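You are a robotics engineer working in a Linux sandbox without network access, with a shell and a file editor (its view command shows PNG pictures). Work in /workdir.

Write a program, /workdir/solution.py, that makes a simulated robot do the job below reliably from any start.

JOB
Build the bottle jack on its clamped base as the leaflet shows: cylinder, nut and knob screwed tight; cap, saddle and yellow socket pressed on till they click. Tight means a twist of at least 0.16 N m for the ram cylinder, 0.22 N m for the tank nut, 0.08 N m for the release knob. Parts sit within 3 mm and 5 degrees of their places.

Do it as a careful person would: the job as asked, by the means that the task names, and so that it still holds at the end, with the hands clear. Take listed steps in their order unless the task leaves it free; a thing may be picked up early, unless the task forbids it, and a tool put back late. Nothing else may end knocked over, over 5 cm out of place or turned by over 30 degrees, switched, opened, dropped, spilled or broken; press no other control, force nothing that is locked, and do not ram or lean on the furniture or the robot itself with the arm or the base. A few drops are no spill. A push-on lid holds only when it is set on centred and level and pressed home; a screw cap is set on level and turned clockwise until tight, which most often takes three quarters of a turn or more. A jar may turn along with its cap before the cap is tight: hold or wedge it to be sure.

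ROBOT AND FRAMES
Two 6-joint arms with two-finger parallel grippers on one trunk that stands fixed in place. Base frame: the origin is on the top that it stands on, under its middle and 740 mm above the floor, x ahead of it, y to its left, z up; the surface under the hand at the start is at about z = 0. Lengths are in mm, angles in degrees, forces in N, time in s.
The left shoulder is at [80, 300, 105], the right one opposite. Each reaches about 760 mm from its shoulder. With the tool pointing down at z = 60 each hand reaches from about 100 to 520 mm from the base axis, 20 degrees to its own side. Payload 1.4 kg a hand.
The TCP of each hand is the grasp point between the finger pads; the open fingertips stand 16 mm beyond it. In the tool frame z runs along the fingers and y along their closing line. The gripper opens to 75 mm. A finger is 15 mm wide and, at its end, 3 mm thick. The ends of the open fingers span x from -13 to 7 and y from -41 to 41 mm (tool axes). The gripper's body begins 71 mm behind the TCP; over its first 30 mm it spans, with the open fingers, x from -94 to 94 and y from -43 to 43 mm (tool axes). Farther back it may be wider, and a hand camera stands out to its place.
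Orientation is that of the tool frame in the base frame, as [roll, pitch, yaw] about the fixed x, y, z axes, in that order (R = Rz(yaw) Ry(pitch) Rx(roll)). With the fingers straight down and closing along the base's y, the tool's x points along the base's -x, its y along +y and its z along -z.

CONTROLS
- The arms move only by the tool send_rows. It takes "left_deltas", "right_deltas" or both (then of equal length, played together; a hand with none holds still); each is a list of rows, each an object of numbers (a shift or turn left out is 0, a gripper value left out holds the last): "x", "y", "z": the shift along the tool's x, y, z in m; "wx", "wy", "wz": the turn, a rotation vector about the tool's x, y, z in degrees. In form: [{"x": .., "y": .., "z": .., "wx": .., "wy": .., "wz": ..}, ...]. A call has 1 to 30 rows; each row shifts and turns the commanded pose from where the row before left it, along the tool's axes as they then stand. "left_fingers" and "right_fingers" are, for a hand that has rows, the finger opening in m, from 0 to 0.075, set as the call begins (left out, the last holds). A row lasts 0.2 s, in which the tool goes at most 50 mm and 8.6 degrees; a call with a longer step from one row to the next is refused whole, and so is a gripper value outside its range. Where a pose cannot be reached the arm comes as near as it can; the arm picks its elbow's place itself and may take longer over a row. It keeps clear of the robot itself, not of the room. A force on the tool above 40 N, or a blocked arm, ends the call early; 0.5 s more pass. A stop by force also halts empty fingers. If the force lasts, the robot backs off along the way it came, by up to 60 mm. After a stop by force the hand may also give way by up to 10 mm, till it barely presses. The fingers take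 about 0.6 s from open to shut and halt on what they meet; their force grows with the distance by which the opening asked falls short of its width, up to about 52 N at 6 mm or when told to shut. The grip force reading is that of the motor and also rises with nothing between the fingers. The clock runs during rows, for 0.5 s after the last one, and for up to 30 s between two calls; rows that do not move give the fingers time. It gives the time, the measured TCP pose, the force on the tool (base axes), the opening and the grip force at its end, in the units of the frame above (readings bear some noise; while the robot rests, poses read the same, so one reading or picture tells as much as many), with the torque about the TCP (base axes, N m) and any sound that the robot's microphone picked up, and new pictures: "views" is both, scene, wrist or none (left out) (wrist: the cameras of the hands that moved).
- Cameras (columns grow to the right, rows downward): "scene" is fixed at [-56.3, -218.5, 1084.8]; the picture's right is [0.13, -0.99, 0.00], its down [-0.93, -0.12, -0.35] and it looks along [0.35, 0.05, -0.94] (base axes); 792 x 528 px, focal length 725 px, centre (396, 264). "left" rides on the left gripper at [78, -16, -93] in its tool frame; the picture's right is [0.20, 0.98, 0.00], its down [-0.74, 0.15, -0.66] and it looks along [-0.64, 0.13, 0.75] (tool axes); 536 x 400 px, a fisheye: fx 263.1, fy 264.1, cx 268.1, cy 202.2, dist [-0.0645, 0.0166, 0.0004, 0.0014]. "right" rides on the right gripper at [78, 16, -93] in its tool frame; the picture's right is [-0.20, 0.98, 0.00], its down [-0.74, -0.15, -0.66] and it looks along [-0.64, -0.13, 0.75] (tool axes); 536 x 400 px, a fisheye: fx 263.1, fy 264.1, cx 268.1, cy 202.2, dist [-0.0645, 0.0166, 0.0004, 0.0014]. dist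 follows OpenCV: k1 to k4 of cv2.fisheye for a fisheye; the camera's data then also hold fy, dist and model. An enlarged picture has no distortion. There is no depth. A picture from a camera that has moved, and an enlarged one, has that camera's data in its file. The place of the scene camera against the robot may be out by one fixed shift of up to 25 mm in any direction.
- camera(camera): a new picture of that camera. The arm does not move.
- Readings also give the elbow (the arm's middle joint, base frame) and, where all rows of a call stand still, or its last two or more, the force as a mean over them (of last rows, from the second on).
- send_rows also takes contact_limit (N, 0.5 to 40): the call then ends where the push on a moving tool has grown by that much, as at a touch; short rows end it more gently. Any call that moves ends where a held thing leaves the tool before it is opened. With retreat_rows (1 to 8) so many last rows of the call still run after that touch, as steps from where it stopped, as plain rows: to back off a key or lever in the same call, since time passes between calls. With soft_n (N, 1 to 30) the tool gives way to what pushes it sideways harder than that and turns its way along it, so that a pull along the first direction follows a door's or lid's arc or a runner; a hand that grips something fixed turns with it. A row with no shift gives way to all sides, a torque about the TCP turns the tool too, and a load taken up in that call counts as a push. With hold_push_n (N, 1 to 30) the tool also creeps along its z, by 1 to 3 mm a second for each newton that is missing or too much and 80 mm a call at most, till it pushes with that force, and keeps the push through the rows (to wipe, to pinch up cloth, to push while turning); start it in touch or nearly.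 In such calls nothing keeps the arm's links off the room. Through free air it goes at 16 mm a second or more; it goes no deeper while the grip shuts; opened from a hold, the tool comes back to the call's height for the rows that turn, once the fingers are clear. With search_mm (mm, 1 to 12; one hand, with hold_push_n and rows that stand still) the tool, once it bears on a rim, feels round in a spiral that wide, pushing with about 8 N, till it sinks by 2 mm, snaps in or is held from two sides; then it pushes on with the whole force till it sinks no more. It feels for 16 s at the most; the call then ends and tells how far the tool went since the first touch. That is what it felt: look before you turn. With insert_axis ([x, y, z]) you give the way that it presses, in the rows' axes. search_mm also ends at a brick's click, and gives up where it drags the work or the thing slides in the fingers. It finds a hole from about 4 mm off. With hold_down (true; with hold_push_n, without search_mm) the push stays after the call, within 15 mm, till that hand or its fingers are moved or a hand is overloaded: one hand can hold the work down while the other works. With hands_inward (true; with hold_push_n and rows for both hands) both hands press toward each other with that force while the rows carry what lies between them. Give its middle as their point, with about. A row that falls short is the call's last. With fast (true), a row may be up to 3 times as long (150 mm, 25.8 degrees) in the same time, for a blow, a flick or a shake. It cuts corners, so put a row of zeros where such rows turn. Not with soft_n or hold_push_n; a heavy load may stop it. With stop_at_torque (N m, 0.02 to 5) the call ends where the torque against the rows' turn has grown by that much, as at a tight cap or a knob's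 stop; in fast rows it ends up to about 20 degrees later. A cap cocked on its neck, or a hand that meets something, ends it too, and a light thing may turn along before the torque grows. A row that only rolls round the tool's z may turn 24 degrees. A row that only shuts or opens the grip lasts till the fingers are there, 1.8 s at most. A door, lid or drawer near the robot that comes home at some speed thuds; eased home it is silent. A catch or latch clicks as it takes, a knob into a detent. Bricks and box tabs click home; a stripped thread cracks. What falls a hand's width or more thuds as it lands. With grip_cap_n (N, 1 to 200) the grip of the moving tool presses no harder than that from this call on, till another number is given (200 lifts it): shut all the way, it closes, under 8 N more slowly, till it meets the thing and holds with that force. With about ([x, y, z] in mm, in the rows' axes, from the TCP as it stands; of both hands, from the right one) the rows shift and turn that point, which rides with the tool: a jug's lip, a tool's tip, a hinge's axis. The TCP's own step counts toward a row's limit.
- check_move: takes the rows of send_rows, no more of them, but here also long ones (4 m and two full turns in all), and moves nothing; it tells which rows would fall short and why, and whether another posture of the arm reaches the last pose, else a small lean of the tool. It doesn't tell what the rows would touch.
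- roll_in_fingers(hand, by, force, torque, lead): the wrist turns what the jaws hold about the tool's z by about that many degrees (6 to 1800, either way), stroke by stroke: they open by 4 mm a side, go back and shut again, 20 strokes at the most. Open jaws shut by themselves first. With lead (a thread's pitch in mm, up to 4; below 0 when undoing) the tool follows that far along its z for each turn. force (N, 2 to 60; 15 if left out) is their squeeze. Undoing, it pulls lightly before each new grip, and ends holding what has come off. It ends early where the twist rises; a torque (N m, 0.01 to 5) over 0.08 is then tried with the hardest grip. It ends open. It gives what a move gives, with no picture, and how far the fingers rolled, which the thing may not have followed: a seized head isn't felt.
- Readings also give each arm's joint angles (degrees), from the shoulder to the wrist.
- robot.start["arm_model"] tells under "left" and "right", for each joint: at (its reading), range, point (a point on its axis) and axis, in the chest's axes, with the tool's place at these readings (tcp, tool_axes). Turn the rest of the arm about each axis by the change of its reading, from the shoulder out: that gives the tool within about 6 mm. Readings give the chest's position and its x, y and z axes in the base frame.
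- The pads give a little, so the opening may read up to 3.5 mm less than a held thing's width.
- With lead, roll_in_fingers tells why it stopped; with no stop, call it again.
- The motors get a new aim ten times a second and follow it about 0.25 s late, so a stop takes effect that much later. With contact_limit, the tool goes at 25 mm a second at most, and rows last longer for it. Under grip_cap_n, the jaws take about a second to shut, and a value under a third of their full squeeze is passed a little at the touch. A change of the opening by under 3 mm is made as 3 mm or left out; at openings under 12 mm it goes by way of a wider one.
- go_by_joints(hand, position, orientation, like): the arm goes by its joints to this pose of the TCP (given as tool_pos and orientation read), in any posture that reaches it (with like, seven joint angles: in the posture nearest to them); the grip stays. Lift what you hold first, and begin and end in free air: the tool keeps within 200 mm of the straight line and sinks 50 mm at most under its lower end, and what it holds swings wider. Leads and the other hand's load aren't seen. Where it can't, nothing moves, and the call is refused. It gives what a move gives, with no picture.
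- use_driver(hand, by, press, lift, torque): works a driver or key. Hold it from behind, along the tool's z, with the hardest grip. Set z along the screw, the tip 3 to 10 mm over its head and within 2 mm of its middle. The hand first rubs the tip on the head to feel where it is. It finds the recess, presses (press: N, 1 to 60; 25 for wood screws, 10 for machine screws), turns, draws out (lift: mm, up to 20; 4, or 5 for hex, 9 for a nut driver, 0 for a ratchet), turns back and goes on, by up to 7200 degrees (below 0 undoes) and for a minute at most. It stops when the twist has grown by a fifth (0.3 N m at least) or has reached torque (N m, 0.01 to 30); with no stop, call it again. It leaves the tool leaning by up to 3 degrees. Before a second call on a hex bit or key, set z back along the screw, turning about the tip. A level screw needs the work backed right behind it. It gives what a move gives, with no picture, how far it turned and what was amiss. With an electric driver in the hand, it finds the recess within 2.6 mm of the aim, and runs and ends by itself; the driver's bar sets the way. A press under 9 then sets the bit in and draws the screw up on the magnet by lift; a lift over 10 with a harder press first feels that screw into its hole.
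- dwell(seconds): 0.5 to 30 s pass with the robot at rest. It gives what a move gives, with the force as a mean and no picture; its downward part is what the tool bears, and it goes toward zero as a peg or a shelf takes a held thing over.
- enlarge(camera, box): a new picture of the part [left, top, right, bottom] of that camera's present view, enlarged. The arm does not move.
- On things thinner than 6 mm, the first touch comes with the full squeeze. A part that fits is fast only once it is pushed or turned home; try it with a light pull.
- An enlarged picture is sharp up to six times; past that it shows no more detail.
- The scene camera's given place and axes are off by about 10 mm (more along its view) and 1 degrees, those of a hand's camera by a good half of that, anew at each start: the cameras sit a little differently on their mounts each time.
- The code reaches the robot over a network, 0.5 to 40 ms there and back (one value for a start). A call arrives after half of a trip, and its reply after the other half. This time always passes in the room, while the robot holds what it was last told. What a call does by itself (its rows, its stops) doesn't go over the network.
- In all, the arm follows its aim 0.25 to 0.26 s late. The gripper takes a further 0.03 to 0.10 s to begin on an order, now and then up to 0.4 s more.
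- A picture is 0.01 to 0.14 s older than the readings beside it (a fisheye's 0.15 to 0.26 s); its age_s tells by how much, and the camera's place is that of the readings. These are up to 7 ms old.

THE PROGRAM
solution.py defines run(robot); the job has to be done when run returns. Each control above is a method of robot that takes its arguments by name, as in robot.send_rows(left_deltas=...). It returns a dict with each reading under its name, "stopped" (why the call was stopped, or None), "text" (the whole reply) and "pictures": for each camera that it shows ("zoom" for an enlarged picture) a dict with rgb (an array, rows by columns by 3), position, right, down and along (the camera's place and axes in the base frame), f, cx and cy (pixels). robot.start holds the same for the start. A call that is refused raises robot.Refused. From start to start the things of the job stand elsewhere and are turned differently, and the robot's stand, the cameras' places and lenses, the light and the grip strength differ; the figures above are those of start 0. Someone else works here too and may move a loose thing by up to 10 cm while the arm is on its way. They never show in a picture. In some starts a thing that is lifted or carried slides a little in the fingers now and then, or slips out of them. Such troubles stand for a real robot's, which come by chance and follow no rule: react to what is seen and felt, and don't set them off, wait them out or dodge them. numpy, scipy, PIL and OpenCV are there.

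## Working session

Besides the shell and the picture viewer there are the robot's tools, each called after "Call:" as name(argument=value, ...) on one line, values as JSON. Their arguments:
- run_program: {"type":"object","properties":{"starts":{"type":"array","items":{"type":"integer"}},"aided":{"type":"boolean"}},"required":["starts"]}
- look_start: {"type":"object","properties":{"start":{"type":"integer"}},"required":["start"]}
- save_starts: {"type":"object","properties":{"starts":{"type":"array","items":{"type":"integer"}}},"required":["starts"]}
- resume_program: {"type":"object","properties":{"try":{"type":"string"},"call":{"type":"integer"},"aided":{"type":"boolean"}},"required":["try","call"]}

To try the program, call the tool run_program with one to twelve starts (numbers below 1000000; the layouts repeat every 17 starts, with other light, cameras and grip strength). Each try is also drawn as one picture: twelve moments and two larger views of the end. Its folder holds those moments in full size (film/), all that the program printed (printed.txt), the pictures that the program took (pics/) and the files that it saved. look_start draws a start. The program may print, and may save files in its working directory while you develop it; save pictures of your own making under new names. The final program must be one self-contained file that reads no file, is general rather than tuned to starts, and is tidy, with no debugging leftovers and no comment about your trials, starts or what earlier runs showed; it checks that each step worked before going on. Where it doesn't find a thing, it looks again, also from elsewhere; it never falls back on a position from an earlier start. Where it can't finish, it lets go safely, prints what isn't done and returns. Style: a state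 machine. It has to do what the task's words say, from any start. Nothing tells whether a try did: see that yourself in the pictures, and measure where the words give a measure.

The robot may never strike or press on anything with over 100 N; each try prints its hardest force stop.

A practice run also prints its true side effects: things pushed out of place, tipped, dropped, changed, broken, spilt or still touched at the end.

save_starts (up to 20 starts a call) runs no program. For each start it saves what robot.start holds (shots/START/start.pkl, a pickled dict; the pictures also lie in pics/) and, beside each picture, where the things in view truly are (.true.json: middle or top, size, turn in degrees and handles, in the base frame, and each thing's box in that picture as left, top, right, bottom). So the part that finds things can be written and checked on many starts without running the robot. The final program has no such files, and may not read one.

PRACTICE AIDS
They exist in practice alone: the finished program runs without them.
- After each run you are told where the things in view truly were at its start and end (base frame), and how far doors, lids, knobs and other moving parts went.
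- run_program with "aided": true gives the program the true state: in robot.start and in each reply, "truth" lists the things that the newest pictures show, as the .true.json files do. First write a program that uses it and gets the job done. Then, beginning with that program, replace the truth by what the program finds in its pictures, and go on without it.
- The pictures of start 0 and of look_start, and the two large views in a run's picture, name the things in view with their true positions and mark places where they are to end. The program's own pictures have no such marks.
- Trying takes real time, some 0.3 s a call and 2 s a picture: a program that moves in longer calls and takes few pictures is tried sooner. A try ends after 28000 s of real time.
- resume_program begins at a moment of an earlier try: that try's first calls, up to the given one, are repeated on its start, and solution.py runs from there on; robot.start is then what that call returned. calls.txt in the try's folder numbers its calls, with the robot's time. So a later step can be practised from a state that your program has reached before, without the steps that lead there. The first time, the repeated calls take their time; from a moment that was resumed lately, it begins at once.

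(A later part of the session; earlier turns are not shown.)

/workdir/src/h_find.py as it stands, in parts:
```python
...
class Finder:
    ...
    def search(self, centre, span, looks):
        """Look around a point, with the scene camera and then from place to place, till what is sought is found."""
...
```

```bash
cd /workdir; awk '/SNAPSHOT seal/,0' runs/036_start184/log.txt | sed 's/np.float64//g' | cut -c1-220 | head -150
```

```text
[305|500|31] SNAPSHOT seal 305
[305|500|31] STATE locate seal
[307|505|32]    > r 22  559.8 [319.    2.4  92.7] tilt [34.5 -3.3] F [ 3.   2.7 -0.1] L [-0.4  0.2  0.9] Tz 0.02 w 27.9 0.0
[308|506|32] locate seal right [(1.04, [311.0, -308.0, 12.0], 0)]
[309|509|32]    > r 14  563.7 [429.5   8.4 103.2] tilt [-26.   -7.4] F [ 2.7 -0.6  0.4] L [ 0.3  1.  -0.1] Tz 0.02 w 27.9 0.0
[310|510|33] locate seal right [(1.02, [311.0, -305.0, 12.0], 0)]
[310|510|33] STATE plan seal
[310|510|33] PLAN seal -2.89 [('right', 0, (11.0), [325.0, 75.0, 18.0], 0, 0)] False
[310|510|33] STATE take seal
[311|512|33]    > r 3 cap=200 fingers=0.074 566.0 [429.2   9.6 102.7] tilt [-26.2  -7.2] F [ 1.2 -0.3  0.2] L [-1.1 -0.2  0.3] Tz 0.01 w 74.4 0.1
[312|513|33]    > r 11  568.8 [382.2  -2.1  42.9] tilt [-0.3 -0.2] F [ 2.2  0.4 -0.1] L [0.6 1.1 0.5] Tz -0.01 w 74.4 0.0
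[313|515|33] sight right seal 0.93 0.04 0.94 [ 1.32 -0.78 -0.64  0.08  0.06  0.02] 0.4
[314|516|33]    > r 4  570.3 [382.2   1.1  34. ] tilt [-0.2  0.3] F [0.2 0.2 0.9] L [-1.1  1.1 -1.2] Tz -0.02 w 74.4 0.0
[315|517|33] sight right seal 0.91 0.05 0.94 [ 0.09  0.1  -0.24  0.05 -0.01 -0.  ] 0.4
[316|518|33]    > r 5  572.0 [382.2   0.2  26.1] tilt [-0.1  0.2] F [-0.2 -0.3  1.3] L [-0.8  1.4 -2.4] Tz 0.0 w 74.4 0.1
[317|519|33]    > r 3  573.1 [381.3  -0.5  21.5] tilt [-0.1 -0. ] F [ 0.2 -0.3  1.1] L [-0.3  1.3 -1.4] Tz 0.03 w 74.4 0.1
[318|520|33]    > r 3 cap=14 fingers=0.0 575.5 [381.4  -1.2  20.8] tilt [ 0.1 -0. ] F [-0.3 -0.2  0. ] L [ 0.4  1.4 -0.7] Tz 0.02 w 57.1 17.1
[319|521|34] sight right seal 0.93 0.03 0.9 [-0.96  0.38  0.29  0.23  0.89 -0.  ] 0.4
[320|523|34]    > r 3  576.8 [381.   -0.9  11.4] tilt [0.3 1. ] F [-0.8 -0.5  0. ] L [-0.  -0.   0.1] Tz 0.01 w 57.1 17.3
[321|524|34]    > r 6  578.5 [380.7  -1.5  30.9] tilt [0.3 1.2] F [ 0.2 -0.6 -0.9] L [ 0.4 -0.4  1.7] Tz 0.01 w 57.1 17.2
[322|526|34] held seal 0.87 0.09 0.93 [ 0.11  0.01  0.4  -0.1   0.03  0.  ] 0.39
[323|528|34] held seal 0.87 0.08 0.93 [ 0.1   0.01  0.42 -0.13  0.05 -0.  ] 0.38
[323|528|34] STATE carry seal
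[324|536|34]    > r 30  585.9 [-14.4   7.3 101.1] tilt [ 6.9 -3.5] F [-4.  -8.2 -4.2] L [ -7.  -12.5 -58.6] Tz -0.05 w 57.0 16.7
[325|538|34]    > r 6  587.6 [-8.6  4.5 74.9] tilt [ 3.3 -1.6] F [-1.3 -2.1 -1.2] L [ -5.5  -6.8 -31.9] Tz -0.01 w 33.1 0.0 stopped in row 2 (right hand): the held thing left the tool; the commanded pose is now the measu
[325|538|34] SETBACK carry stopped in row 2 (right hand): the held thing left the tool; the commanded pose is now the measured one
[325|538|34] STATE recover seal
[326|539|34]    > r 0 seconds=1 589.1 [-8.6  4.5 74.9] tilt [ 3.3 -1.6] F [-0.5 -0.6 -0.4] L [ 0.3 -0.2  0. ] Tz 0.06 w 11.0 0.0
[326|539|34] STATE check seal
[327|540|34] jack right 0.65 0.73 [-0.11  1.2  -0.48 -0.01 -0.01 -0.02]
[328|541|35] sight right seal 0.37 -0.0 0.56 [-1.31  3.81 -1.69 -0.94 -0.28  0.24] 0.23
[329|545|35]    > r 30  596.2 [ 544.5 -137.7  318.8] tilt [28.8 22.7] F [1.5 1.4 2.1] L [-5.6 -0.6  1. ] Tz -0.07 w 0.3 0.1
[330|546|35]    > r 3  597.4 [ 545.1 -143.   318.2] tilt [29.3 21.9] F [ 1.1 -0.   0.3] L [-0.   0.3  1.6] Tz 0.03 w 0.3 0.1
[331|549|35]    > l 17  601.4 [-32.7 -59.2 104.8] tilt [17.3 31. ] F [ 1.5 -0.1  0.7] L [-0.6  0.8 -1.4] Tz -0.03 w 75.0 0.0
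[332|550|35] jack left 0.72 0.79 [-2.49  0.7   0.08 -0.1  -0.27 -0.09]
[333|551|35] sight left seal 0.33 0.01 0.35 [ 1.9  -2.7  -2.16  5.82 -4.89  0.39] 0.25
[334|555|35]    > l 24  607.3 [-84.5  -2.  160. ] tilt [22.7  0.3] F [-2.   0.3 -1.2] L [0.8 0.2 1.2] Tz 0.03 w 75.0 0.0
[335|556|36] jack left 0.69 0.82 [-0.04  0.34  1.   -0.14  0.05  0.13]
[336|558|36] sight left seal 0.28 -0.03 0.62 [ 0.27 -2.23  0.93  3.1   0.69  0.14] 0.23
[336|558|36] STATE locate seal
[337|559|36] STATE seek seal
[338|560|36] wide scene
[339|561|36] sight scene seal 0.25 0.08 1.0 [-10.44  -3.78  -0.03  -0.03  -0.06  -0.29] 0.36
[340|563|36]    > l 10  610.9 [-82.  -71.2 246.5] tilt [ 5.5 24.2] F [ 0.5  0.7 -1.2] L [-0.9  1.   0.1] Tz -0.06 w 75.0 0.0
[341|564|36] wide left
[342|565|36] sight left seal 0.14 0.01 0.72 [-0.52  0.33 -0.4   0.08  0.03 -0.01] 0.38
[343|568|37]    > l 28  617.7 [-390.1 -153.3  334.9] tilt [-32.9  24.2] F [-0.  -0.9 -2.8] L [-0.  -0.8  0.5] Tz 0.04 w 75.0 0.1
[344|571|37]    > r 22  622.9 [144.1  70.2 175.4] tilt [-48.8 -16.7] F [-2.2 -0.3 -0.3] L [-0.9  1.7 -0.4] Tz -0.02 w 0.3 0.0
[345|572|37] wide right
[346|575|37]    > r 17  627.3 [ 151.8 -114.5  207.8] tilt [-32.2  15.7] F [ 1.2 -0.1  1.2] L [-1.7 -0.2  0.8] Tz 0.02 w 0.3 0.0
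[347|576|37] wide right
[348|578|38] sight right seal 0.23 0.05 0.92 [-1.07 -1.47 -0.47  0.03  0.14 -0.05] 0.38
[349|580|38]    > r 17  631.8 [ 543.8 -142.1  317. ] tilt [29.3 22.1] F [-0.4 -0.1 -2.3] L [-0.7 -0.8  2.8] Tz -0.01 w 0.3 0.1
[350|583|38]    > l 27  637.8 [-168.5 -143.6  210.1] tilt [16.5 31.3] F [ 1.2 -0.2  1.2] L [-0.7  1.6 -0.3] Tz -0.02 w 75.0 0.2
[351|584|38] wide left
[352|585|38] sight left seal 0.13 0.01 1.0 [ 0.55 -0.67  0.53 -0.07  0.02  0.  ] 0.28
[353|586|38] wide scene
[354|587|39] sight scene seal 0.26 0.09 1.0 [-10.24  -4.07  -0.04   0.02   0.    -0.29] 0.36
[355|589|39]    > l 7  640.8 [-123.   -77.7  245.7] tilt [ 4.5 24.3] F [-1.4 -0.3 -1.7] L [ 3.1 -1.7  0.6] Tz 0.04 w 75.0 0.1
[356|589|39] wide left
[357|592|39]    > l 28  647.3 [-390.1 -152.9  333.9] tilt [-32.7  24.2] F [ 0.6 -0.9 -1.6] L [-1.1 -0.3  1.5] Tz 0.02 w 75.0 0.0
[358|595|39]    > r 30  653.9 [ -80.  -156.   187.9] tilt [-45.2 -19.2] F [-0.4 -0.8  1.1] L [-1.   0.7 -3.7] Tz 0.0 w 0.3 0.1
[359|596|39]    > r 1  654.7 [ -79.9 -156.1  187.9] tilt [-45.2 -19.2] F [ 0.2 -0.5  0.3] L [-1.   0.8 -3.7] Tz -0.01 w 0.3 0.1
[360|597|39] wide right
[361|600|40]    > r 16  658.7 [301.7 -36.9 221.9] tilt [-42.4  10.7] F [ 1.2 -0.3  1. ] L [-2.1  0.5  1.4] Tz 0.01 w 0.3 0.0
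[362|601|40] wide right
[363|603|40]    > r 17  663.0 [ 545.  -143.5  319.7] tilt [29.5 21.9] F [ 0.7  0.8 -1.5] L [ 0.1 -0.1  0.1] Tz -0.01 w 0.3 0.1
[364|605|40]    > l 20  667.6 [  93.2 -225.6  224.7] tilt [ 36.7 -16.1] F [ 1.  -0.4  1.5] L [-2.7 -0.9  0.1] Tz 0.02 w 75.0 0.0
[365|606|40] wide left
[366|607|40] sight left seal 0.24 0.04 0.67 [ 0.21 -1.24 -0.81  0.08  0.17  0.02] 0.37
[367|609|40]    > l 21  672.9 [-354.7    1.1  261. ] tilt [ 3.8 27.8] F [ 0.3  0.1 -0.4] L [-0.3 -0.2 -0.6] Tz -0.04 w 75.0 0.0
[368|610|40] wide left
[369|613|41]    > l 18  677.5 [-389.  -154.1  333.2] tilt [-32.7  24.2] F [ 0.8 -0.7  0.6] L [0.1 0.8 2.2] Tz 0.02 w 75.0 0.1
[370|616|41]    > r 30  684.0 [-131.2 -196.2  239.7] tilt [-38.3 -35.1] F [-3.8 -5.4 -2.1] L [-1.9  0.5 -0.8] Tz -0.06 w 0.3 0.0
[371|617|41]    > r 2  685.0 [-131.2 -197.3  239.8] tilt [-38.2 -35.1] F [-0.8 -1.7  0.1] L [-0.8  0.5 -0.9] Tz -0.02 w 0.3 0.1
[372|618|41] wide right
[373|620|41]    > r 15  688.9 [140.8  67.8 173.9] tilt [-48.4 -17.6] F [-1.2  0.3  0.1] L [-0.3  0.9  1.2] Tz 0.01 w 0.3 0.0
[374|621|41] wide right
[375|623|41]    > r 12  692.3 [377.8 -37.4 170.9] tilt [-46.2  25.2] F [ 1.6 -2.3 -0.5] L [-0.1 -1.5  1. ] Tz -0.02 w 0.3 0.0
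[376|624|41] wide right
[377|626|42]    > r 20  697.3 [ 544.7 -142.4  320.3] tilt [29.7 22. ] F [-0.1  0.1 -1. ] L [-1.1 -0.5 -0.6] Tz 0.03 w 0.3 0.1
[378|630|42]    > l 27  703.2 [ 240.9 -184.   179. ] tilt [ 45.9 -16.1] F [-1.1  1.5 -0.2] L [ 1.5 -1.1 -0.1] Tz 0.02 w 75.0 0.0
[379|631|42] wide left
[380|632|42] sight left seal 0.21 0.04 0.89 [ 5.17 10.53 -2.66  0.38  0.16  0.47] 0.36
[380|633|42] SETBACK seek the seal is not to be seen
[380|633|42] STATE recover seal
[381|633|42]    > r 0 seconds=1 705.1 [ 544.5 -142.6  320.2] tilt [29.7 22. ] F [-0.2 -0.2 -0.1] L [-0.6 -0.5 -0.3] Tz 0.01 w 0.3 0.1
[381|633|42] STATE check seal
[382|634|42] jack right 0.0 0.0 [0. 0. 0. 0. 0. 0.]
[383|634|42] Traceback (most recent call last):
  File "solution.py", line 2782, in run
    job=Job(robot);job.run(job.wake)
                   ~~~~~~~^^^^^^^^^^
  File "solution.py", line 2535, in run
    state = state()
  File "solution.py", line 2651, in check
    for off in find_on_seat(cell, name, self.legs[0][1].arm.hand if self.legs else None):
               ~~~~~~~~~~~~^^^^^^^^^^^^^^^^^^^^^^^^^^^^^^^^^^^^^^^^^^^^^^^^^^^^^^^^^^^^^
  File "solution.py", line 2335, in find_on_seat
    seen = cell.sight(camera, name, raised(seat, part.stop / 2), spreads(0.7, 0.7, 4, 2, 2, 12))
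  File "solution.py", line 1518, in sight
    picture = self.shoot(camera, apply(T, shape.corners) + unit((shape.corners - shape.middle) @ T[:3, :3].T) * spare)
  File "solution.py", line 1412, in shoot
    picture = Picture(self.robot.enlarge(camera=camera, box=[int(v) for v in frame])["pictures"]["zoom"], sharpest)
                      ~~~~~~~~~~~~~~~~~~^^^^^^^^^^^^^^^^^^^^^^^^^^^^^^^^^^^^^^^^^^^^
  File "solution.py", line 2739, in f
    r=getattr(s.r,n)(**k);s.note(r);return r
           ~~~~~~~~~~~~^^
Refused: the op, or a key or number that it needs
```

```bash
cd /workdir; awk '/SNAPSHOT ram/,0' runs/036_start182/log.txt | sed 's/np.float64//g' | cut -c1-220 | head -70
```

```text
[649|1009|68] SNAPSHOT ram 649
[649|1009|68] STATE locate ram
[651|1013|68]    > r 26  1138.0 [ 401.7 -148.2  323.5] tilt [30.9 22.5] F [ 0.5  0.3 -0.4] L [-0.6 -0.4 -0.2] Tz 0.02 w 42.2 0.0
[652|1015|68]    > l 14  1141.3 [-275.9  -94.1  196. ] tilt [32.3 13.9] F [0.2 1.2 1.3] L [ 1.  -0.1 -1. ] Tz -0.03 w 33.7 0.1
[653|1016|68] examine left ram [338.31 202.26  12.45] [(0.35, 0.18, 0.71, 90), (0.3, 0.15, 0.39, 90), (0.14, 0.06, 0.53, 90), (0.21, 0.09, 0.58, 90), (0.0, -0.04, 0.0, 90)]
[653|1017|69] locate ram left [(0.91, [269.0, 141.0, 6.0], 0), (0.45, [226.0, 115.0, 12.0], 90), (0.42, [338.0, 202.0, 12.0], 90), (0.16, [372.0, 149.0, 11.0], 90)]
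[654|1019|69]    > l 14  1145.7 [-524.9 -138.9  316. ] tilt [-28.2  22.3] F [ 0.4 -0.2 -0.8] L [-0.4  0.   0.8] Tz -0.01 w 33.7 0.0
[655|1022|69]    > r 26  1151.5 [-116.4   -4.8  174.3] tilt [-37.4 -16.9] F [-0.2 -0.   0.3] L [-0.4  0.4 -1.4] Tz -0.03 w 42.2 0.2
[656|1024|69] examine right ram [270.31 145.76  -0.14] [(0.54, 0.28, 0.74, 0), (0.51, 0.25, 0.47, 90), (0.43, 0.03, 0.15, 90), (0.25, 0.06, 0.76, 90), (0.0, 0.1, 0.0, 90)]
[656|1025|70] locate ram right [(0.93, [270.0, 140.0, 6.0], 0), (0.69, [270.0, 145.0, 0.0], 0), (0.47, [224.0, 153.0, 12.0], 90), (0.45, [226.0, 115.0, 12.0], 90)]
[656|1025|70] STATE plan ram
[656|1027|72] PLAN ram -1.62 [('right', 30, (132.0), [314.0, -62.0, 18.0], 0, 0)] False
[656|1027|72] STATE take ram
[657|1029|72]    > r 3 cap=200 fingers=0.04 1155.7 [-116.4   -5.5  173.9] tilt [-37.3 -17. ] F [-1.5 -0.9 -0.6] L [ 0.4  0.3 -0.6] Tz 0.02 w 39.2 0.0
[658|1031|72]    > r 21  1160.5 [-181.7  -51.7  173.7] tilt [-25.5  13.1] F [-0.5 -1.4 -0.8] L [-0.6 -0.5 -1.1] Tz 0.01 w 39.2 0.1
[659|1033|72] sight right ram 0.72 0.13 0.73 [-1.19  0.67  0.04 -0.04 -0.06  0.01] 0.37
[660|1034|72]    > r 5  1162.2 [-191.   -48.4  154.6] tilt [-25.2  13.4] F [-0.8 -2.   0.1] L [-0.4  0.5 -1.5] Tz 0.02 w 39.2 0.1
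[661|1035|72] sight right ram 0.73 0.12 0.73 [-0.22 -0.05 -0.16 -0.04 -0.04  0.01] 0.35
[662|1036|72]    > r 7  1164.3 [-198.6  -45.1  139.1] tilt [-25.2  13.4] F [0.3 0.3 1.1] L [-0.2  0.6 -0.3] Tz -0.02 w 39.2 0.0
[663|1037|72]    > r 3  1165.5 [-199.2  -45.1  138.6] tilt [-25.2  13.4] F [0.3 0.5 0.5] L [ 0.2  1.2 -1.1] Tz 0.01 w 39.2 0.1
[664|1037|72]    > r 3  1166.6 [-199.7  -44.9  136.4] tilt [-25.1  13.3] F [-0.8 -2.5 -1.5] L [0.2 1.3 0.3] Tz 0.02 w 39.2 0.0
[665|1038|72]    > r 3  1167.7 [-201.   -44.2  137.9] tilt [-25.2  13.4] F [-1.1 -2.4 -1.5] L [-0.2 -0.   0.1] Tz 0.04 w 39.2 0.0
[666|1039|72]    > r 3  1168.9 [-200.4  -44.5  137. ] tilt [-25.1  13.3] F [1.6 2.8 1.8] L [-0.4 -0.6  0.9] Tz -0.01 w 39.2 0.1
[667|1040|72]    > r 3 cap=50 fingers=0.0 1170.2 [-200.2  -44.7  136.2] tilt [-25.   13.2] F [0.4 1.  0.9] L [-0.9 -0.   1.7] Tz -0.03 w 23.5 54.2
[668|1041|72] sight right ram 0.65 0.04 0.67 [-0.25  0.33  0.11 -0.07  0.02  0.02] 0.38
[669|1043|72]    > r 6  1172.1 [-203.3  -42.8    5.7] tilt [-0.1 -0.1] F [ 1.9  3.6 -1.8] L [ 4.2  8.9 20. ] Tz 0.0 w 23.5 54.7
[670|1044|72]    > r 4  1173.5 [-210.9  -39.    22.3] tilt [ 1.9 -1.2] F [-0.6 -1.3 -1.3] L [2.1 5.1 9.4] Tz -0.01 w 23.1 54.5
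[671|1045|72]    > r 4  1174.8 [-208.   -40.7   21.9] tilt [ 0.7 -0.5] F [ 0.2 -0.4  0.6] L [0.4 1.5 4.6] Tz 0.01 w 23.1 53.5
[672|1046|72]    > r 3  1176.0 [-203.8  -43.    22.4] tilt [-0.3  0. ] F [ 0.1 -0.   0.1] L [ 0.2 -0.3  6.8] Tz 0.05 w 23.1 53.9
[673|1047|72]    > r 4  1177.3 [-192.2  -48.9   23.1] tilt [-2.5  1.1] F [-1.9 -4.1 -4.8] L [ 2.8  5.1 15.9] Tz 0.06 w 23.1 54.3
[674|1049|72]    > r 6  1179.0 [-194.7  -47.7   34. ] tilt [-2.1  1.1] F [-1.9 -3.4 -6.9] L [ 4.7  9.1 22.3] Tz -0.01 w 23.1 54.0
[675|1050|72] ring [] None
[675|1050|73] held ram 0.39 0.05 0.91 [ 0.48  2.18  1.77  1.06 -0.02 -0.01] 0.35
[676|1051|73] ring [] None
[676|1051|73] held ram 0.39 0.05 0.91 [ 0.48  2.18  1.8   1.08 -0.04 -0.01] 0.35
[677|1052|73] ring [] None
[677|1053|74] held ram 0.52 0.17 0.71 [  7.17  14.43 -19.17   6.69  -3.13   0.17] 0.42
[678|1055|74]    > r 3  1181.6 [-208.   -40.3   12.4] tilt [ 4.3 -2.1] F [ 0.2  0.2 -4.5] L [ 3.8  7.3 21.7] Tz -0.03 w 23.1 54.2
[679|1056|74]    > r 7  1183.5 [-208.7  -40.2   42. ] tilt [ 4.7 -2.4] F [-2.3 -4.1 -7.4] L [ 3.7  7.5 18.7] Tz -0.01 w 23.1 53.7
[680|1057|74] ring [0.75] [ -0.49 -15.62]
[680|1057|74] ring [0.7] [ 0.07 -0.12]
[680|1057|74] ring [0.7] [ 0.05 -0.38]
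[680|1057|74] held ram 0.56 0.23 0.97 [-1.71 -3.36 -0.64 -1.29  0.68 -0.35] 0.41
[681|1059|74] ring [0.73] [ -0.8  -15.58]
[681|1059|74] ring [0.68] [0.14 0.17]
[681|1059|74] ring [0.68] [ 0.1 -0.1]
[681|1059|74] held ram 0.57 0.23 0.97 [-1.72 -3.39 -0.61 -1.32  0.67 -0.31] 0.41
[681|1059|74] STATE carry ram
[682|1061|74]    > r 19  1186.7 [-112.6   25.9  150.1] tilt [11.3 -8.8] F [ 0.   0.5 -0.6] L [ -4.9 -84.8   9.6] Tz -0.03 w 0.0 39.0 heard: thud stopped in row 9 (right hand): the held thing left the tool; the commanded 
[682|1061|74] SETBACK carry stopped in row 9 (right hand): the held thing left the tool; the commanded pose is now the measured one
[682|1061|74] STATE recover ram
[683|1062|74]    > r 0 seconds=1 1188.2 [-112.6   25.9  150.2] tilt [11.3 -8.8] F [0.1 0.1 0.1] L [ 0.   0.  -0.1] Tz 0.01 w 0.0 38.9
[683|1062|74] STATE locate ram
[684|1063|74] STATE seek ram
[685|1064|74] wide scene
[686|1065|74] sight scene ram 0.15 -0.07 0.72 [ 2.94  0.42  0.35  0.07  0.   -0.04] 0.23
[687|1067|75] examine scene ram [180.23  31.65  12.01] [(0.26, 0.46, 0.56, 90), (0.35, 0.46, 0.48, 90)]
[688|1070|75]    > r 20  1193.7 [ 401.8 -149.   323.2] tilt [30.9 22.7] F [ 0.1  0.3 -0.4] L [ 0.2 -0.3  0.1] Tz 0.01 w 0.0 39.0 heard: thud, thud, thud
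[689|1073|75]    > l 17  1197.7 [-258.2  -83.1  234.9] tilt [41.8 11.8] F [0.8 1.9 1.3] L [-0.4  0.5 -0.5] Tz 0.0 w 33.7 0.0
[690|1073|75] wide left
[691|1075|75] sight left ram 0.15 0.16 0.77 [-4.02  2.85 -0.21 -0.06  0.13  0.07] 0.64
[692|1077|76]    > l 17  1202.3 [-525.4 -138.1  315.1] tilt [-28.   22.3] F [ 1.  -0.9 -2.2] L [-1.1 -0.6  1.8] Tz 0.02 w 33.7 0.0
[693|1080|76]    > r 18  1206.5 [  1.6 -67.9 197.1] tilt [-42.9   2.4] F [ 0.3 -0.4  0.6] L [-1.5  1.3 -0.8] Tz 0.0 w 0.0 39.1
[694|1081|76] wide right
[695|1082|76] sight right ram 0.13 -0.1 0.71 [-0.81 -2.11 -0.31  0.01  0.08 -0.04] 0.2
[696|1084|76]    > r 17  1211.1 [151.  -55.  225.5] tilt [-20.   11.8] F [-0.5  0.2 -1.4] L [ 0.1 -0.7  0.8] Tz 0.01 w 0.0 38.5
[697|1086|76] wide right
[698|1087|77] sight right ram 0.18 -0.14 0.7 [-2.17  7.34  1.53  0.1  -0.02  0.14] 0.21
[699|1089|77] examine right ram [ 282.33 -198.97   -0.14] [(0.23, 0.27, 1.0, 0), (0.23, 0.07, 0.43, 90), (0.2, 0.17, 0.98, 90), (0.14, 0.24, 0.98, 90), (0.19, 0.06, 0.68, 90)]
[700|1091|77]    > r 21  1217.1 [ 402.2 -148.4  323. ] tilt [30.8 22.7] F [ 0.5 -0.1 -0.2] L [-0.4  0.1  0.3] Tz 0.0 w 0.0 39.1
```

```bash
cd /workdir; tail -n 3 runs/036_start184/calls.txt | cut -c1-200; for f in runs/0{24,25,26,29,31,32,34,35,36}_*/log.txt; do python3 - $f <<'EOF'
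import sys,re
f=sys.argv[1];name=None;ev=[];end='?'
for l in open(f):
    m=re.search(r'STATE (\w+) (\w+)',l)
    if m: name=m[2]
    n=l[1:].split('|')[0]
    if 'SETBACK' in l and ('left the' in l): ev.append(f'{name}@{n}:OUT')
    m=re.search(r'\] held (\w+) ([\d.]+) \S+ \S+ \[(.*?)\]',l)
    if m:
        v=[float(x) for x in m[3].split()]
        if float(m[2])>0.45 and (v[0]**2+v[1]**2+v[2]**2)**.5>4 and not (ev and ev[-1].startswith(name) and 'sl' in ev[-1] and int(n)-int(ev[-1].split('@')[1].split(':')[0])<3): ev.append(f'{name}@{n}:sl{v[2]:.0f}')
    if 'END' in l: end=l.count("'")//2
if ev: print(f.split('/')[1],end,' '.join(ev))
EOF
done
```

```text
380 703.4 s enlarge
381 705.1 s dwell
382 705.1 s enlarge
025_start102 6 seal@294:sl-5 ram@441:sl0 nut@628:OUT
025_start104 6 nut@635:OUT
025_start105 10 nut@682:OUT
025_start106 6 nut@661:OUT
025_start107 6 nut@641:OUT
026_start108 7 ram@570:OUT
026_start113 5 tank@634:sl-0 tank@811:sl0 tank@826:sl-0 tank@835:sl-0 tank@878:sl0 tank@905:sl-0 tank@991:sl0 tank@998:sl-0 tank@1031:sl-9 tank@1061:sl0 tank@1070:sl-0 tank@1078:sl-0 tank@1087:sl-0 tank@1096:sl0 tank@1106:sl-5 tank@1183:sl0 tank@1238:sl-0 tank@1342:sl0 tank@1373:sl-0 tank@1417:sl0 tank@1536:sl0 tank@1580:sl-4 tank@1600:sl0 tank@1626:sl-0
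026_start114 10 nut@728:OUT plunger@853:OUT plunger@883:OUT
029_start121 8 seal@295:sl-7 tank@529:sl-7 plunger@772:OUT
029_start125 10 seal@306:sl-5
029_start127 10 saddle@781:OUT
029_start129 10 ram@456:sl-0
029_start130 10 ram@498:sl-0
029_start133 10 plunger@903:sl-2 plunger@926:sl-4
031_start124 10 nut@633:OUT
031_start126 10 knob@164:sl-5
031_start132 10 seal@297:sl-5 ram@462:sl-0 tank@553:sl-5 nut@610:sl-5 saddle@784:OUT
031_start134 10 ram@507:sl-0 ram@512:sl1 ram@558:sl-0 ram@563:sl0 nut@706:sl-4 nut@738:sl-7
031_start139 10 cap@259:sl-4
031_start140 10 seal@333:sl-7
032_start141 10 ram@475:OUT
032_start142 10 cylinder@378:sl-4 nut@613:sl-5 plunger@839:sl-4 plunger@842:sl2
032_start143 10 plunger@820:sl2
032_start144 10 nut@591:sl-10
032_start145 10 knob@98:OUT
032_start151 10 nut@655:OUT
032_start153 0 knob@84:OUT knob@137:OUT knob@183:OUT
034_start154 10 seal@343:sl-8 cylinder@443:sl-1 cylinder@461:sl22 cylinder@490:OUT nut@865:sl-5
034_start155 10 seal@320:sl-5 tank@563:sl-5
034_start156 10 seal@330:OUT
034_start158 10 cylinder@383:sl21 cylinder@397:sl11 cylinder@520:sl-28 cylinder@525:sl10
034_start159 10 tank@544:OUT
034_start162 10 knob@86:OUT nut@690:OUT
035_start166 10 cylinder@364:sl8
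035_start168 10 tank@544:sl-5
035_start172 10 knob@91:OUT tank@590:sl-6 socket@906:OUT
035_start173 8 seal@369:sl-6 nut@672:sl-7
035_start174 10 tank@577:OUT
035_start176 10 tank@565:sl-5
035_start177 10 plunger@870:sl-4 plunger@874:sl-5
036_start170 10 tank@568:sl-4 socket@856:OUT
036_start173 10 nut@643:sl-5
036_start178 10 seal@358:sl-5
036_start179 10 ram@513:OUT
036_start182 4 cylinder@546:sl-4 ram@677:sl-19 ram@682:OUT
036_start184 ? seal@325:OUT
036_start185 10 knob@96:sl-4 seal@327:sl-4 saddle@815:sl-12
```

```bash
cd /workdir; cat src/i_plan.py
```

```text
# ---------------------------------------------------------------------------
# The parts, in the leaflet's order, and how to get each to its seat
# ---------------------------------------------------------------------------

@dataclasses.dataclass(frozen=True)
class Part:
    seat: tuple          # its foot in the jack's frame, when home
    width: float         # across the grip
    band: tuple          # the heights between which it can be gripped
    heights: tuple       # where to grip it
    squeeze: float       # N
    mass: float          # kg
    clear: float         # it is free of the jack this far over the seat,
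    fine: float          # the close fit begins here,
    stop: float = 0.0    # and here it meets its thread or its catch
    onto: str = "jack"   # the thing that centres it
    over: str = ""       # the loose part that it covers
    clicks: bool = False
    pitch: float = 0.0
    torque: float = 0.0  # N m that count as tight
    lean: float = 20.0   # the favoured lean of the tool
    yaws: int = 24       # like grips around its axis


PARTS = {
    "knob": Part((50, -40, 22), 23.7, (22.5, 32), (27,), 35, 0.04, 12, 12, 7.5, pitch=1.25, torque=0.08, lean=10),
    "cap": Part((50, 34, 24), 18, (1, 13.4), (8, 10.5), 35, 0.01, 8, 8, 1.5, clicks=True, lean=10),
    "seal": Part((0, 0, 18), 58, (0, 3.4), (1.8,), 14, 0.01, 9, 9, lean=0),
    "cylinder": Part((0, 0, 18), 32, (10, 101), (70, 85), 55, 0.25, 9, 8.6, 4.5, pitch=1.5, torque=0.16),
    "ram": Part((0, 0, 18), 24, (2, 132.5), (125, 75), 50, 0.42, 112, 112, onto="cylinder", lean=30),
    "tank": Part((0, 0, 22), 56, (5, 99), (65, 80), 35, 0.25, 139, 4.6, over="seal", lean=30),
    "nut": Part((0, 0, 122), 44, (10.5, 22.5), (17.5, 19), 45, 0.15, 39, 20.5, 4.5, "ram", "tank", pitch=1.5, torque=0.22, yaws=6),
    "saddle": Part((0, 0, 152), 30, (0.5, 15), (8,), 50, 0.07, 8, 8, 1.5, "ram", clicks=True),
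    "plunger": Part((92, -2, 24), 12, (39, 58), (50,), 35, 0.05, 36, 36),
    "socket": Part((92, 5.5, 74), 19, (22.3, 22.3), (22.3,), 50, 0.05, 10, 10, 6.5, over="plunger", clicks=True, lean=10, yaws=1),
}
FINGERS_DOWN = np.diag([-1.0, 1.0, -1.0])
HOVER = 14.0
IMPOSSIBLE = -1000.0
GripLine = collections.namedtuple("GripLine", "frame width contact leans handicap")
Grasps = collections.namedtuple("Grasps", "poses worth widths ways")


def jaw_opening(name, width, gap=5.0):
    return min(75.0, width + 2 * gap + 6 * (name == "nut"))


def grip_lines(name, makeshift):
    """The sides from which a part can be gripped; the origin of each frame is the point to grip."""
    part, shape, leans = PARTS[name], SHAPES[name], range(-170, 186, 5 if makeshift else 10)
    if name == "socket":
        tube, mouth = np.linspace((0, -31, 22.3), (0, 31, 22.3), 80), np.linspace((-9, 0, 22.3), (9, 0, 22.3), 80)
        return ([GripLine(pose((0, y, 22.3)) @ spin(yaw), part.width, tube, leans, 0) for y in (2, 10) for yaw in (90, -90)]
                + [GripLine(spin(yaw) @ pose((-4, 0, 22.3)), 64, mouth, leans, 1) for yaw in (0, 180)])
    lines = [GripLine(pose(height * EZ), part.width, np.outer(np.linspace(*part.band, 80), EZ), leans, 0) for height in part.heights]
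    if makeshift and name == "nut":
        lines.append(GripLine(pose(5 * EZ) @ spin(30), 56, np.linspace(0.3 * EZ, 9.6 * EZ, 80), leans, 2))
    if makeshift and name in ("cap", "saddle", "plunger"):
        face = shape.middle + np.linspace(-EX, EX, 80) * (shape.high[0] - 1.5)
        lines += [GripLine(pose(shape.middle, rot(EY * 90)) @ spin(yaw), shape.high[2], face, (0,), 1) for yaw in (90, -90)]
    return lines


@functools.lru_cache(maxsize=None)
def grasps(name, makeshift):
    """Tool poses in the part's frame, the worth and width of each, and its three ways out (shifts in the tool's axes).

    The makeshift set is finer and has grips with the very fingertips, for parts that lie awkwardly.
    """
    part, shape, found = PARTS[name], SHAPES[name], []
    depths = (9.5, 13.5) if name == "seal" else (0,) if name in ("cylinder", "tank") else (0, 4, 8, 10.5)
    if makeshift:
        depths = {"seal": (9.5, 13.5, 14.4), "cylinder": (0, 6), "tank": (0, 6), "plunger": (4, 10.5, 12, 13.4)}.get(name, (2, 7, 10.5, 12.5))
    for frame, width, contact, leans, handicap in grip_lines(name, makeshift):
        length = norm(contact[-1] - contact[0])
        hand, shut = hand_spheres(width + 6), np.vstack([hand_spheres(0), hand_spheres(width / 2)])
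        for lean, depth in itertools.product(leans, depths):
            G = frame @ pose(R=rot(EY * -lean) @ FINGERS_DOWN) @ pose(-depth * EZ)
            x, _, z = apply(inv(G), contact).T
            pad = length * np.mean((z < 16) & (z > -14) & (x < 6) & (x > 0.886 * z - 20))
            if (shape.distance(apply(G, hand[:, :3]), 45) - hand[:, 3] < 2 + 2 * (hand[:, 2] < -60)).any():
                continue
            ways = []
            for way in WAYS_OUT:
                reaches = np.arange(10, 125, 5)
                gaps = (shape.distance(apply(G, shut[:, :3] + reaches[:, None, None] * way), 55) - shut[:, 3]).min(1)
                hits = (shape.distance(apply(G, hand[:, :3] + reaches[:, None, None] * way), 45) - hand[:, 3]).min() < 0
                ways.append(way * reaches[np.argmax(gaps > 12)] if gaps.max() > 12 and not hits else np.full(3, np.nan))
            worth = 3 * min(pad / min(length, 18), 1) - 3 - abs(lean - part.lean) / 40 - depth / 30 - 2 * (depth > 12 and name == "seal")
            found.append((G, worth - handicap, width, ways))
    return Grasps(*(np.array(column) for column in zip(*found)))


def raised(T, height):
    T = np.array(T)
    T[..., 2, 3] += height
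    return T


def backed_off(T, way):
    T = np.array(T)
    T[..., :3, 3] += (T[..., :3, :3] @ way[..., None])[..., 0]
    return T


class Site:
    """A pose of a part, and how well each grasp of each hand can take or leave it there."""

    def __init__(self, cell, name, grips, T, lift, seat=False, taken=False):
        self.cell, self.name, self.grips, self.T, self.lift, self.seat, self.taken = cell, name, grips, T, lift, seat, taken
        self.rest = self       # where the part is once it has been let go here
        self.screwing = seat and PARTS[name].pitch > 0
        yaws = 24 if self.screwing else PARTS[name].yaws
        self.turns = np.array([spin(360 * k / yaws) for k in range(yaws)])
        G, _, widths, ways = grips
        self.tools = tools = T @ self.turns @ G[:, None]
        hand = hand_spheres(widths.min())
        low = (tools[..., 2, :] @ np.c_[hand[:, :3], np.ones(len(hand))].T - hand[:, 3]).min(2)
        steep = (tools[..., 2, 2] < (-0.68 if seat and PARTS[name].clicks else -0.15)) & (low > -2 * (name == "seal"))
        self.merit, self.checked = np.full((2, *tools.shape[:2], 3), IMPOSSIBLE), False
        for merit, arm in zip(self.merit, cell.arms.values()):
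            g, k = np.nonzero(steep)
            reach = arm.margin(tools[g, k]) > 2
            g, k = g[reach], k[reach]
            margin = np.min([arm.margin(raised(tools[g, k], height)) for height in (0, lift)], 0)
            overhang = np.linalg.norm(tools[g, k, :2, 3] - apply(T, SHAPES[name].middle)[:2], axis=1)
            strain = np.abs(arm.joints(tools[g, k])[:, 4:]) @ (1 / 150, 1 / 300) + np.maximum(overhang * PARTS[name].mass - 5, 0)
            strain += seat * 9 * np.maximum(tools[g, k, 2, 2] + 0.7, 0)
            for tried in cell.tried:
                strain += (np.abs(tools[g, k] - tried)[:, :3] < (0.3, 0.3, 0.3, 30)).all((1, 2))
            for w in range(3):
                least = np.minimum(margin, arm.margin(backed_off(tools[g, k], ways[g, w])) + 1)
                merit[g, k, w] = np.where(least > 2, np.minimum(least - 8, 0) / 5 - strain - 0.4 * w, IMPOSSIBLE)
        self.sum_up()

    def room(self, arm, tools, pending):
        """The clearance of the pending grasps, with the jaws open and shut; a little of it is left within the robot's berth."""
        gaps, widths = np.full(pending.shape, -1.0), self.grips.widths
        for width in set(widths):
            these, shut = pending & (widths == width)[:, None], hand_spheres(width)
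            if these.any():
                spheres = np.vstack([hand_spheres(jaw_opening(self.name, width, 4)), shut[shut[:, 2] > -5]])
                to_robot, to_things = arm.gaps(tools[these], spheres, [self.name], parked=True)
                gaps[these] = np.minimum(np.maximum(to_robot - arm.berth, (to_robot + 5) / 20), to_things)
        return gaps

    def check_room(self):
        """Take into account what stands around."""
        lowest = 2 + 6 * self.seat if self.name == "seal" else -3 * (self.seat and PARTS[self.name].clicks)
        for merit, arm in zip(self.merit, self.cell.arms.values()):
            room = self.room(arm, raised(self.tools, lowest), merit.max(2) > IMPOSSIBLE)
            room = np.minimum(room, self.room(arm, raised(self.tools, self.lift), room > 0))
            pending = room > 0
            for w in range(3):
                gaps = np.where(pending & (merit[..., w] > IMPOSSIBLE), room, -1)
                for share in (0.45, 1):
                    tools = backed_off(self.tools, share * self.grips.ways[:, None, w])
                    gaps = np.minimum(gaps, self.room(arm, tools, gaps > 0))
                merit[..., w] = np.where(gaps > 0, merit[..., w] - 6 / (np.abs(gaps) + 1.5), IMPOSSIBLE)
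                pending &= gaps < np.minimum(room, 6)
        self.checked = True
        self.sum_up()

    def sum_up(self):
        self.total = self.merit.max(3)
        if self.screwing:
            free = np.cumprod([np.roll(self.total > -4, k, axis=2) for k in range(1, 9)], 0)
            self.sweep = 15 * free.sum(0)
            self.total = np.where(self.sweep >= 60, self.total + (self.sweep - 120) / 40, IMPOSSIBLE)
            if self.taken:
                self.total[..., np.arange(24) % (24 // PARTS[self.name].yaws) > 0] = IMPOSSIBLE
        self.worth = self.total.max(2)

    def rule_out(self, hold):
        alike = (np.abs(self.tools - hold.tool())[..., :3, :] < (0.01, 0.01, 0.01, 2)).all((2, 3))
        self.merit[HANDS.index(hold.arm.hand), alike] = IMPOSSIBLE
        self.sum_up()

    def hold(self, hand, g):
        """The best way for a hand to use a grasp here."""
        G, _, widths, ways = self.grips
        k = self.total[hand, g].argmax()
        return Hold(self.cell.arms[HANDS[hand]], self.T, self.turns[k] @ G[g], widths[g],
                    ways[g, self.merit[hand, g, k].argmax()], self.lift, self.sweep[hand, g, k] if self.screwing else 0)


@dataclasses.dataclass
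class Hold:
    arm: Arm
    part: np.ndarray    # the part's pose
    grasp: np.ndarray   # the tool in the part's frame
    width: float
    way: np.ndarray     # the way out of it
    lift: float
    sweep: float        # degrees that the tool can turn clockwise from here

    def tool(self):
        return self.part @ self.grasp

    def opening(self, name):
        """How wide to open the jaws on the way in: amply, unless something stands close by."""
        way = np.array([backed_off(self.tool(), self.way * share) for share in (0, 0.2, 0.45, 1)])
        return max((jaw_opening(name, self.width, gap) for gap in (4, 6, 8)), key=lambda opening: opening / 8 + min(
            self.arm.gaps(way, hand_spheres(opening), [name])[1].min(), 3))


def best_chain(sites):
    """The best chain of legs from the first site to the last, each leg a pair of holds; and its worth."""
    grasp_worth = sites[0].grips.worth
    while True:
        taking = np.array([site.rest.worth + grasp_worth for site in sites]).reshape(len(sites), -1)
        leaving = np.array([site.worth - (site.rest is not site) for site in sites]).reshape(len(sites), -1)
        legs = np.array([(leaving + row).max(1) for row in taking]) - 3
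        chains, totals = [[0, k] for k in range(len(sites))], legs[0]
        for _ in range(2):
            longer = totals[:, None] + legs
            chains = [chains[via] + [k] if longer[via, k] > totals[k] else chains[k]
                      for k, via in enumerate(longer.argmax(0))]
            totals = np.maximum(totals, longer.max(0))
        if totals[-1] < IMPOSSIBLE / 2:
            return [], IMPOSSIBLE
        pairs = list(zip(chains[-1], chains[-1][1:]))
        stops = [site for a, b in pairs for site in (sites[a].rest, sites[b])]
        unchecked = [site for site in stops if not site.checked]
        if unchecked:
            unchecked[0].check_room()
            continue
        choices = [divmod(int((taking[a] + leaving[b]).argmax()), len(grasp_worth)) for a, b in pairs]
        holds = [(sites[a].rest.hold(*choice), sites[b].hold(*choice)) for (a, b), choice in zip(pairs, choices)]
        for site, hold in zip(stops, itertools.chain(*holds)):
            if not hold.arm.is_allowed(hold.tool(), hold.opening(site.name)):
                site.rule_out(hold)
                break
        else:
            return holds, totals[-1] + 3


def free_spots(cell, name, count):
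    """Points on the table, among the things but well clear of them, at which a part can be put down."""
    feet = np.array(list(ARM_FOOT.values()))
    planes = ConvexHull(np.vstack([feet] + [T[:3, 3] for T in cell.things.values()])[:, :2]).equations
    spots = TABLE_GRID[(TABLE_GRID[:, :2] @ planes[:, :2].T + planes[:, 2]).max(1) < 0]
    gaps = np.min([sphere_gaps(spots, 50, TRUNK)]
                  + [shape.distance(apply(inv(T), spots), 200) for other, (shape, T, _) in cell.obstacles().items()
                     if other != name], 0)
    hands = (np.abs(cdist(spots, feet) - 365) < 155).sum(1)
    merit = np.minimum(gaps - SHAPES[name].radius - 55, 0) / 10 + (0, 4, 4.4) @ np.eye(3)[:, hands] + cell.chance.random(len(spots))
    return spots[np.argsort(-merit)[:count]] * (1, 1, 0)


def steady_tilts(name):
    return [tilt for tilt in (0, *TILTS.get(name, ())) if tilt < 180 and (name, tilt) != ("knob", 0)]


def spare_sites(cell, name, makeshift):
    """Sites on the table at which a part can be put down and taken anew."""
    ways = [(tilt, tilt) for tilt in steady_tilts(name)[:None if makeshift else 1]] + [*SETTLES.get(name, {}).items()] * makeshift
    for k, spot in enumerate(free_spots(cell, name, 15)):
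        tilts, turn = ways[k % len(ways)], cell.chance.uniform(0, 360)
        site, *rest = (Site(cell, name, grasps(name, makeshift), shifted(laid(name, tilt, turn), spot), 15)
                       for tilt in dict.fromkeys(tilts))
        site.rest = rest[0] if rest else site
        yield site


def plan_legs(cell, name, makeshift):
    """The legs that bring a part to its seat, by way of the table if no one grip serves at both ends; and their worth."""
    part, T, grips = PARTS[name], cell.things[name], grasps(name, makeshift)
    seat = Site(cell, name, grips, cell.rig.jack() @ pose(part.seat), part.clear + HOVER, seat=True)
    off = (inv(seat.T) @ T)[:3, 3]
    lift = 28 if name in ("ram", "plunger") else 15
    if norm(off[:2]) < 5 and off[2] < part.clear:
        lift = seat.lift - off[2]
        if part.pitch and off[2] < part.stop + 1:
            return best_chain([Site(cell, name, grips, T, 0, seat=True, taken=True)] * 2)
    flip = pose(2 * SHAPES[name].middle, rot(EY * 180))
    sources = [Site(cell, name, grips, U, lift) for U in [T] + [T @ flip] * (name in EITHER_WAY and tilt_of(T) > 45)]
    spares = []
    while True:
        legs, worth = max((best_chain([source, *spares, seat]) for source in sources), key=lambda plan: plan[1])
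        log("PLAN", name, worth, [(a.arm.hand, round(angle_between(a.grasp[:3, 2], -EZ)), a.grasp[2, 3].round(), b.part[:3, 3].round().tolist(), round(tilt_of(b.part)), b.sweep) for a, b in legs], makeshift)  # dev
        stuck = all(source.worth.max() == IMPOSSIBLE for source in sources)
        if stuck or len(spares) >= 45 + 45 * makeshift or worth > -7 - len(spares) / 3:
            return legs, worth
        spares += spare_sites(cell, name, makeshift)


def plan_aside(cell, arm):
    """A hold in which the part that a hand has can be put on the table, whatever its grip."""
    name, grasp = arm.held, inv(arm.grip)
    level = 90 - heading(grasp[:3, 1])
    rolls = (0,) if name == "socket" else (level, level + 180)
    places = np.array([shifted(laid(name, tilt, turn), spot) @ spin(roll) for spot in free_spots(cell, name, 12)
                       for tilt in (*steady_tilts(name), *SETTLES.get(name, ())) for turn in range(0, 360, 30) for roll in rolls])
    margins = np.minimum(arm.margin(places @ grasp), arm.margin(raised(places @ grasp, 20)))
    places, margins = places[margins > 2], margins[margins > 2]
    if not len(places):
        raise Setback(f"there is no place for the {name}")
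    gaps = arm.clearance(places @ grasp, hand_spheres(jaw_opening(name, arm.width)))
    best = (np.minimum(gaps, 0) + np.minimum(gaps, 10) / 10 + np.minimum(margins, 10) / 10 + 2 * places[:, 2, 2]).argmax()
    return Hold(arm, raised(places[best], max(-gaps[best], 0)), grasp, arm.width, np.zeros(3), 20, 0)
```

```bash
cd /workdir/w; python3 ov.py 036_start182 668 675 677 680 681 685; cat ov.py
```

```text
from lib import *
run=glob.glob(f'/workdir/runs/{sys.argv[1]}*')[0]
fs=sorted(glob.glob(run+'/ov/*.jpg'));sel=[]
for a in sys.argv[2:]:
    lo,_,hi=a.partition('-');sel+=[f for f in fs if int(lo)<=int(os.path.basename(f)[:4])<=int(hi or lo)]
n=len(sel);cols=min(n,3 if n<=6 else 4 if n<=12 else 6);s=min(450,1300//cols)
grid([cv2.imread(f) for f in sel],cols,(s,s))
```

View /workdir/w/t.png

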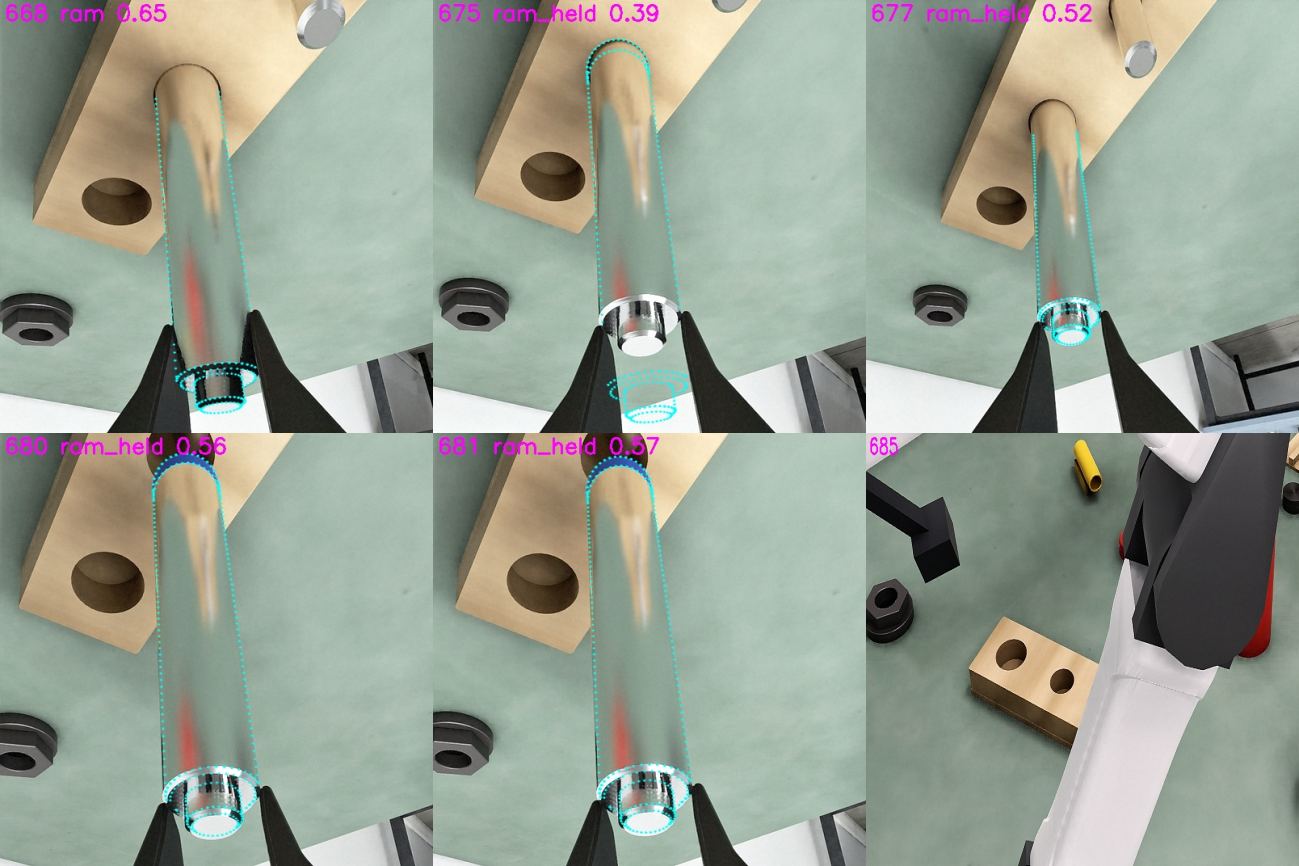

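```bash
cd /workdir/w; python3 ov.py 036_start184 328 333 336 338 341 345
```

```text
(no output)
```

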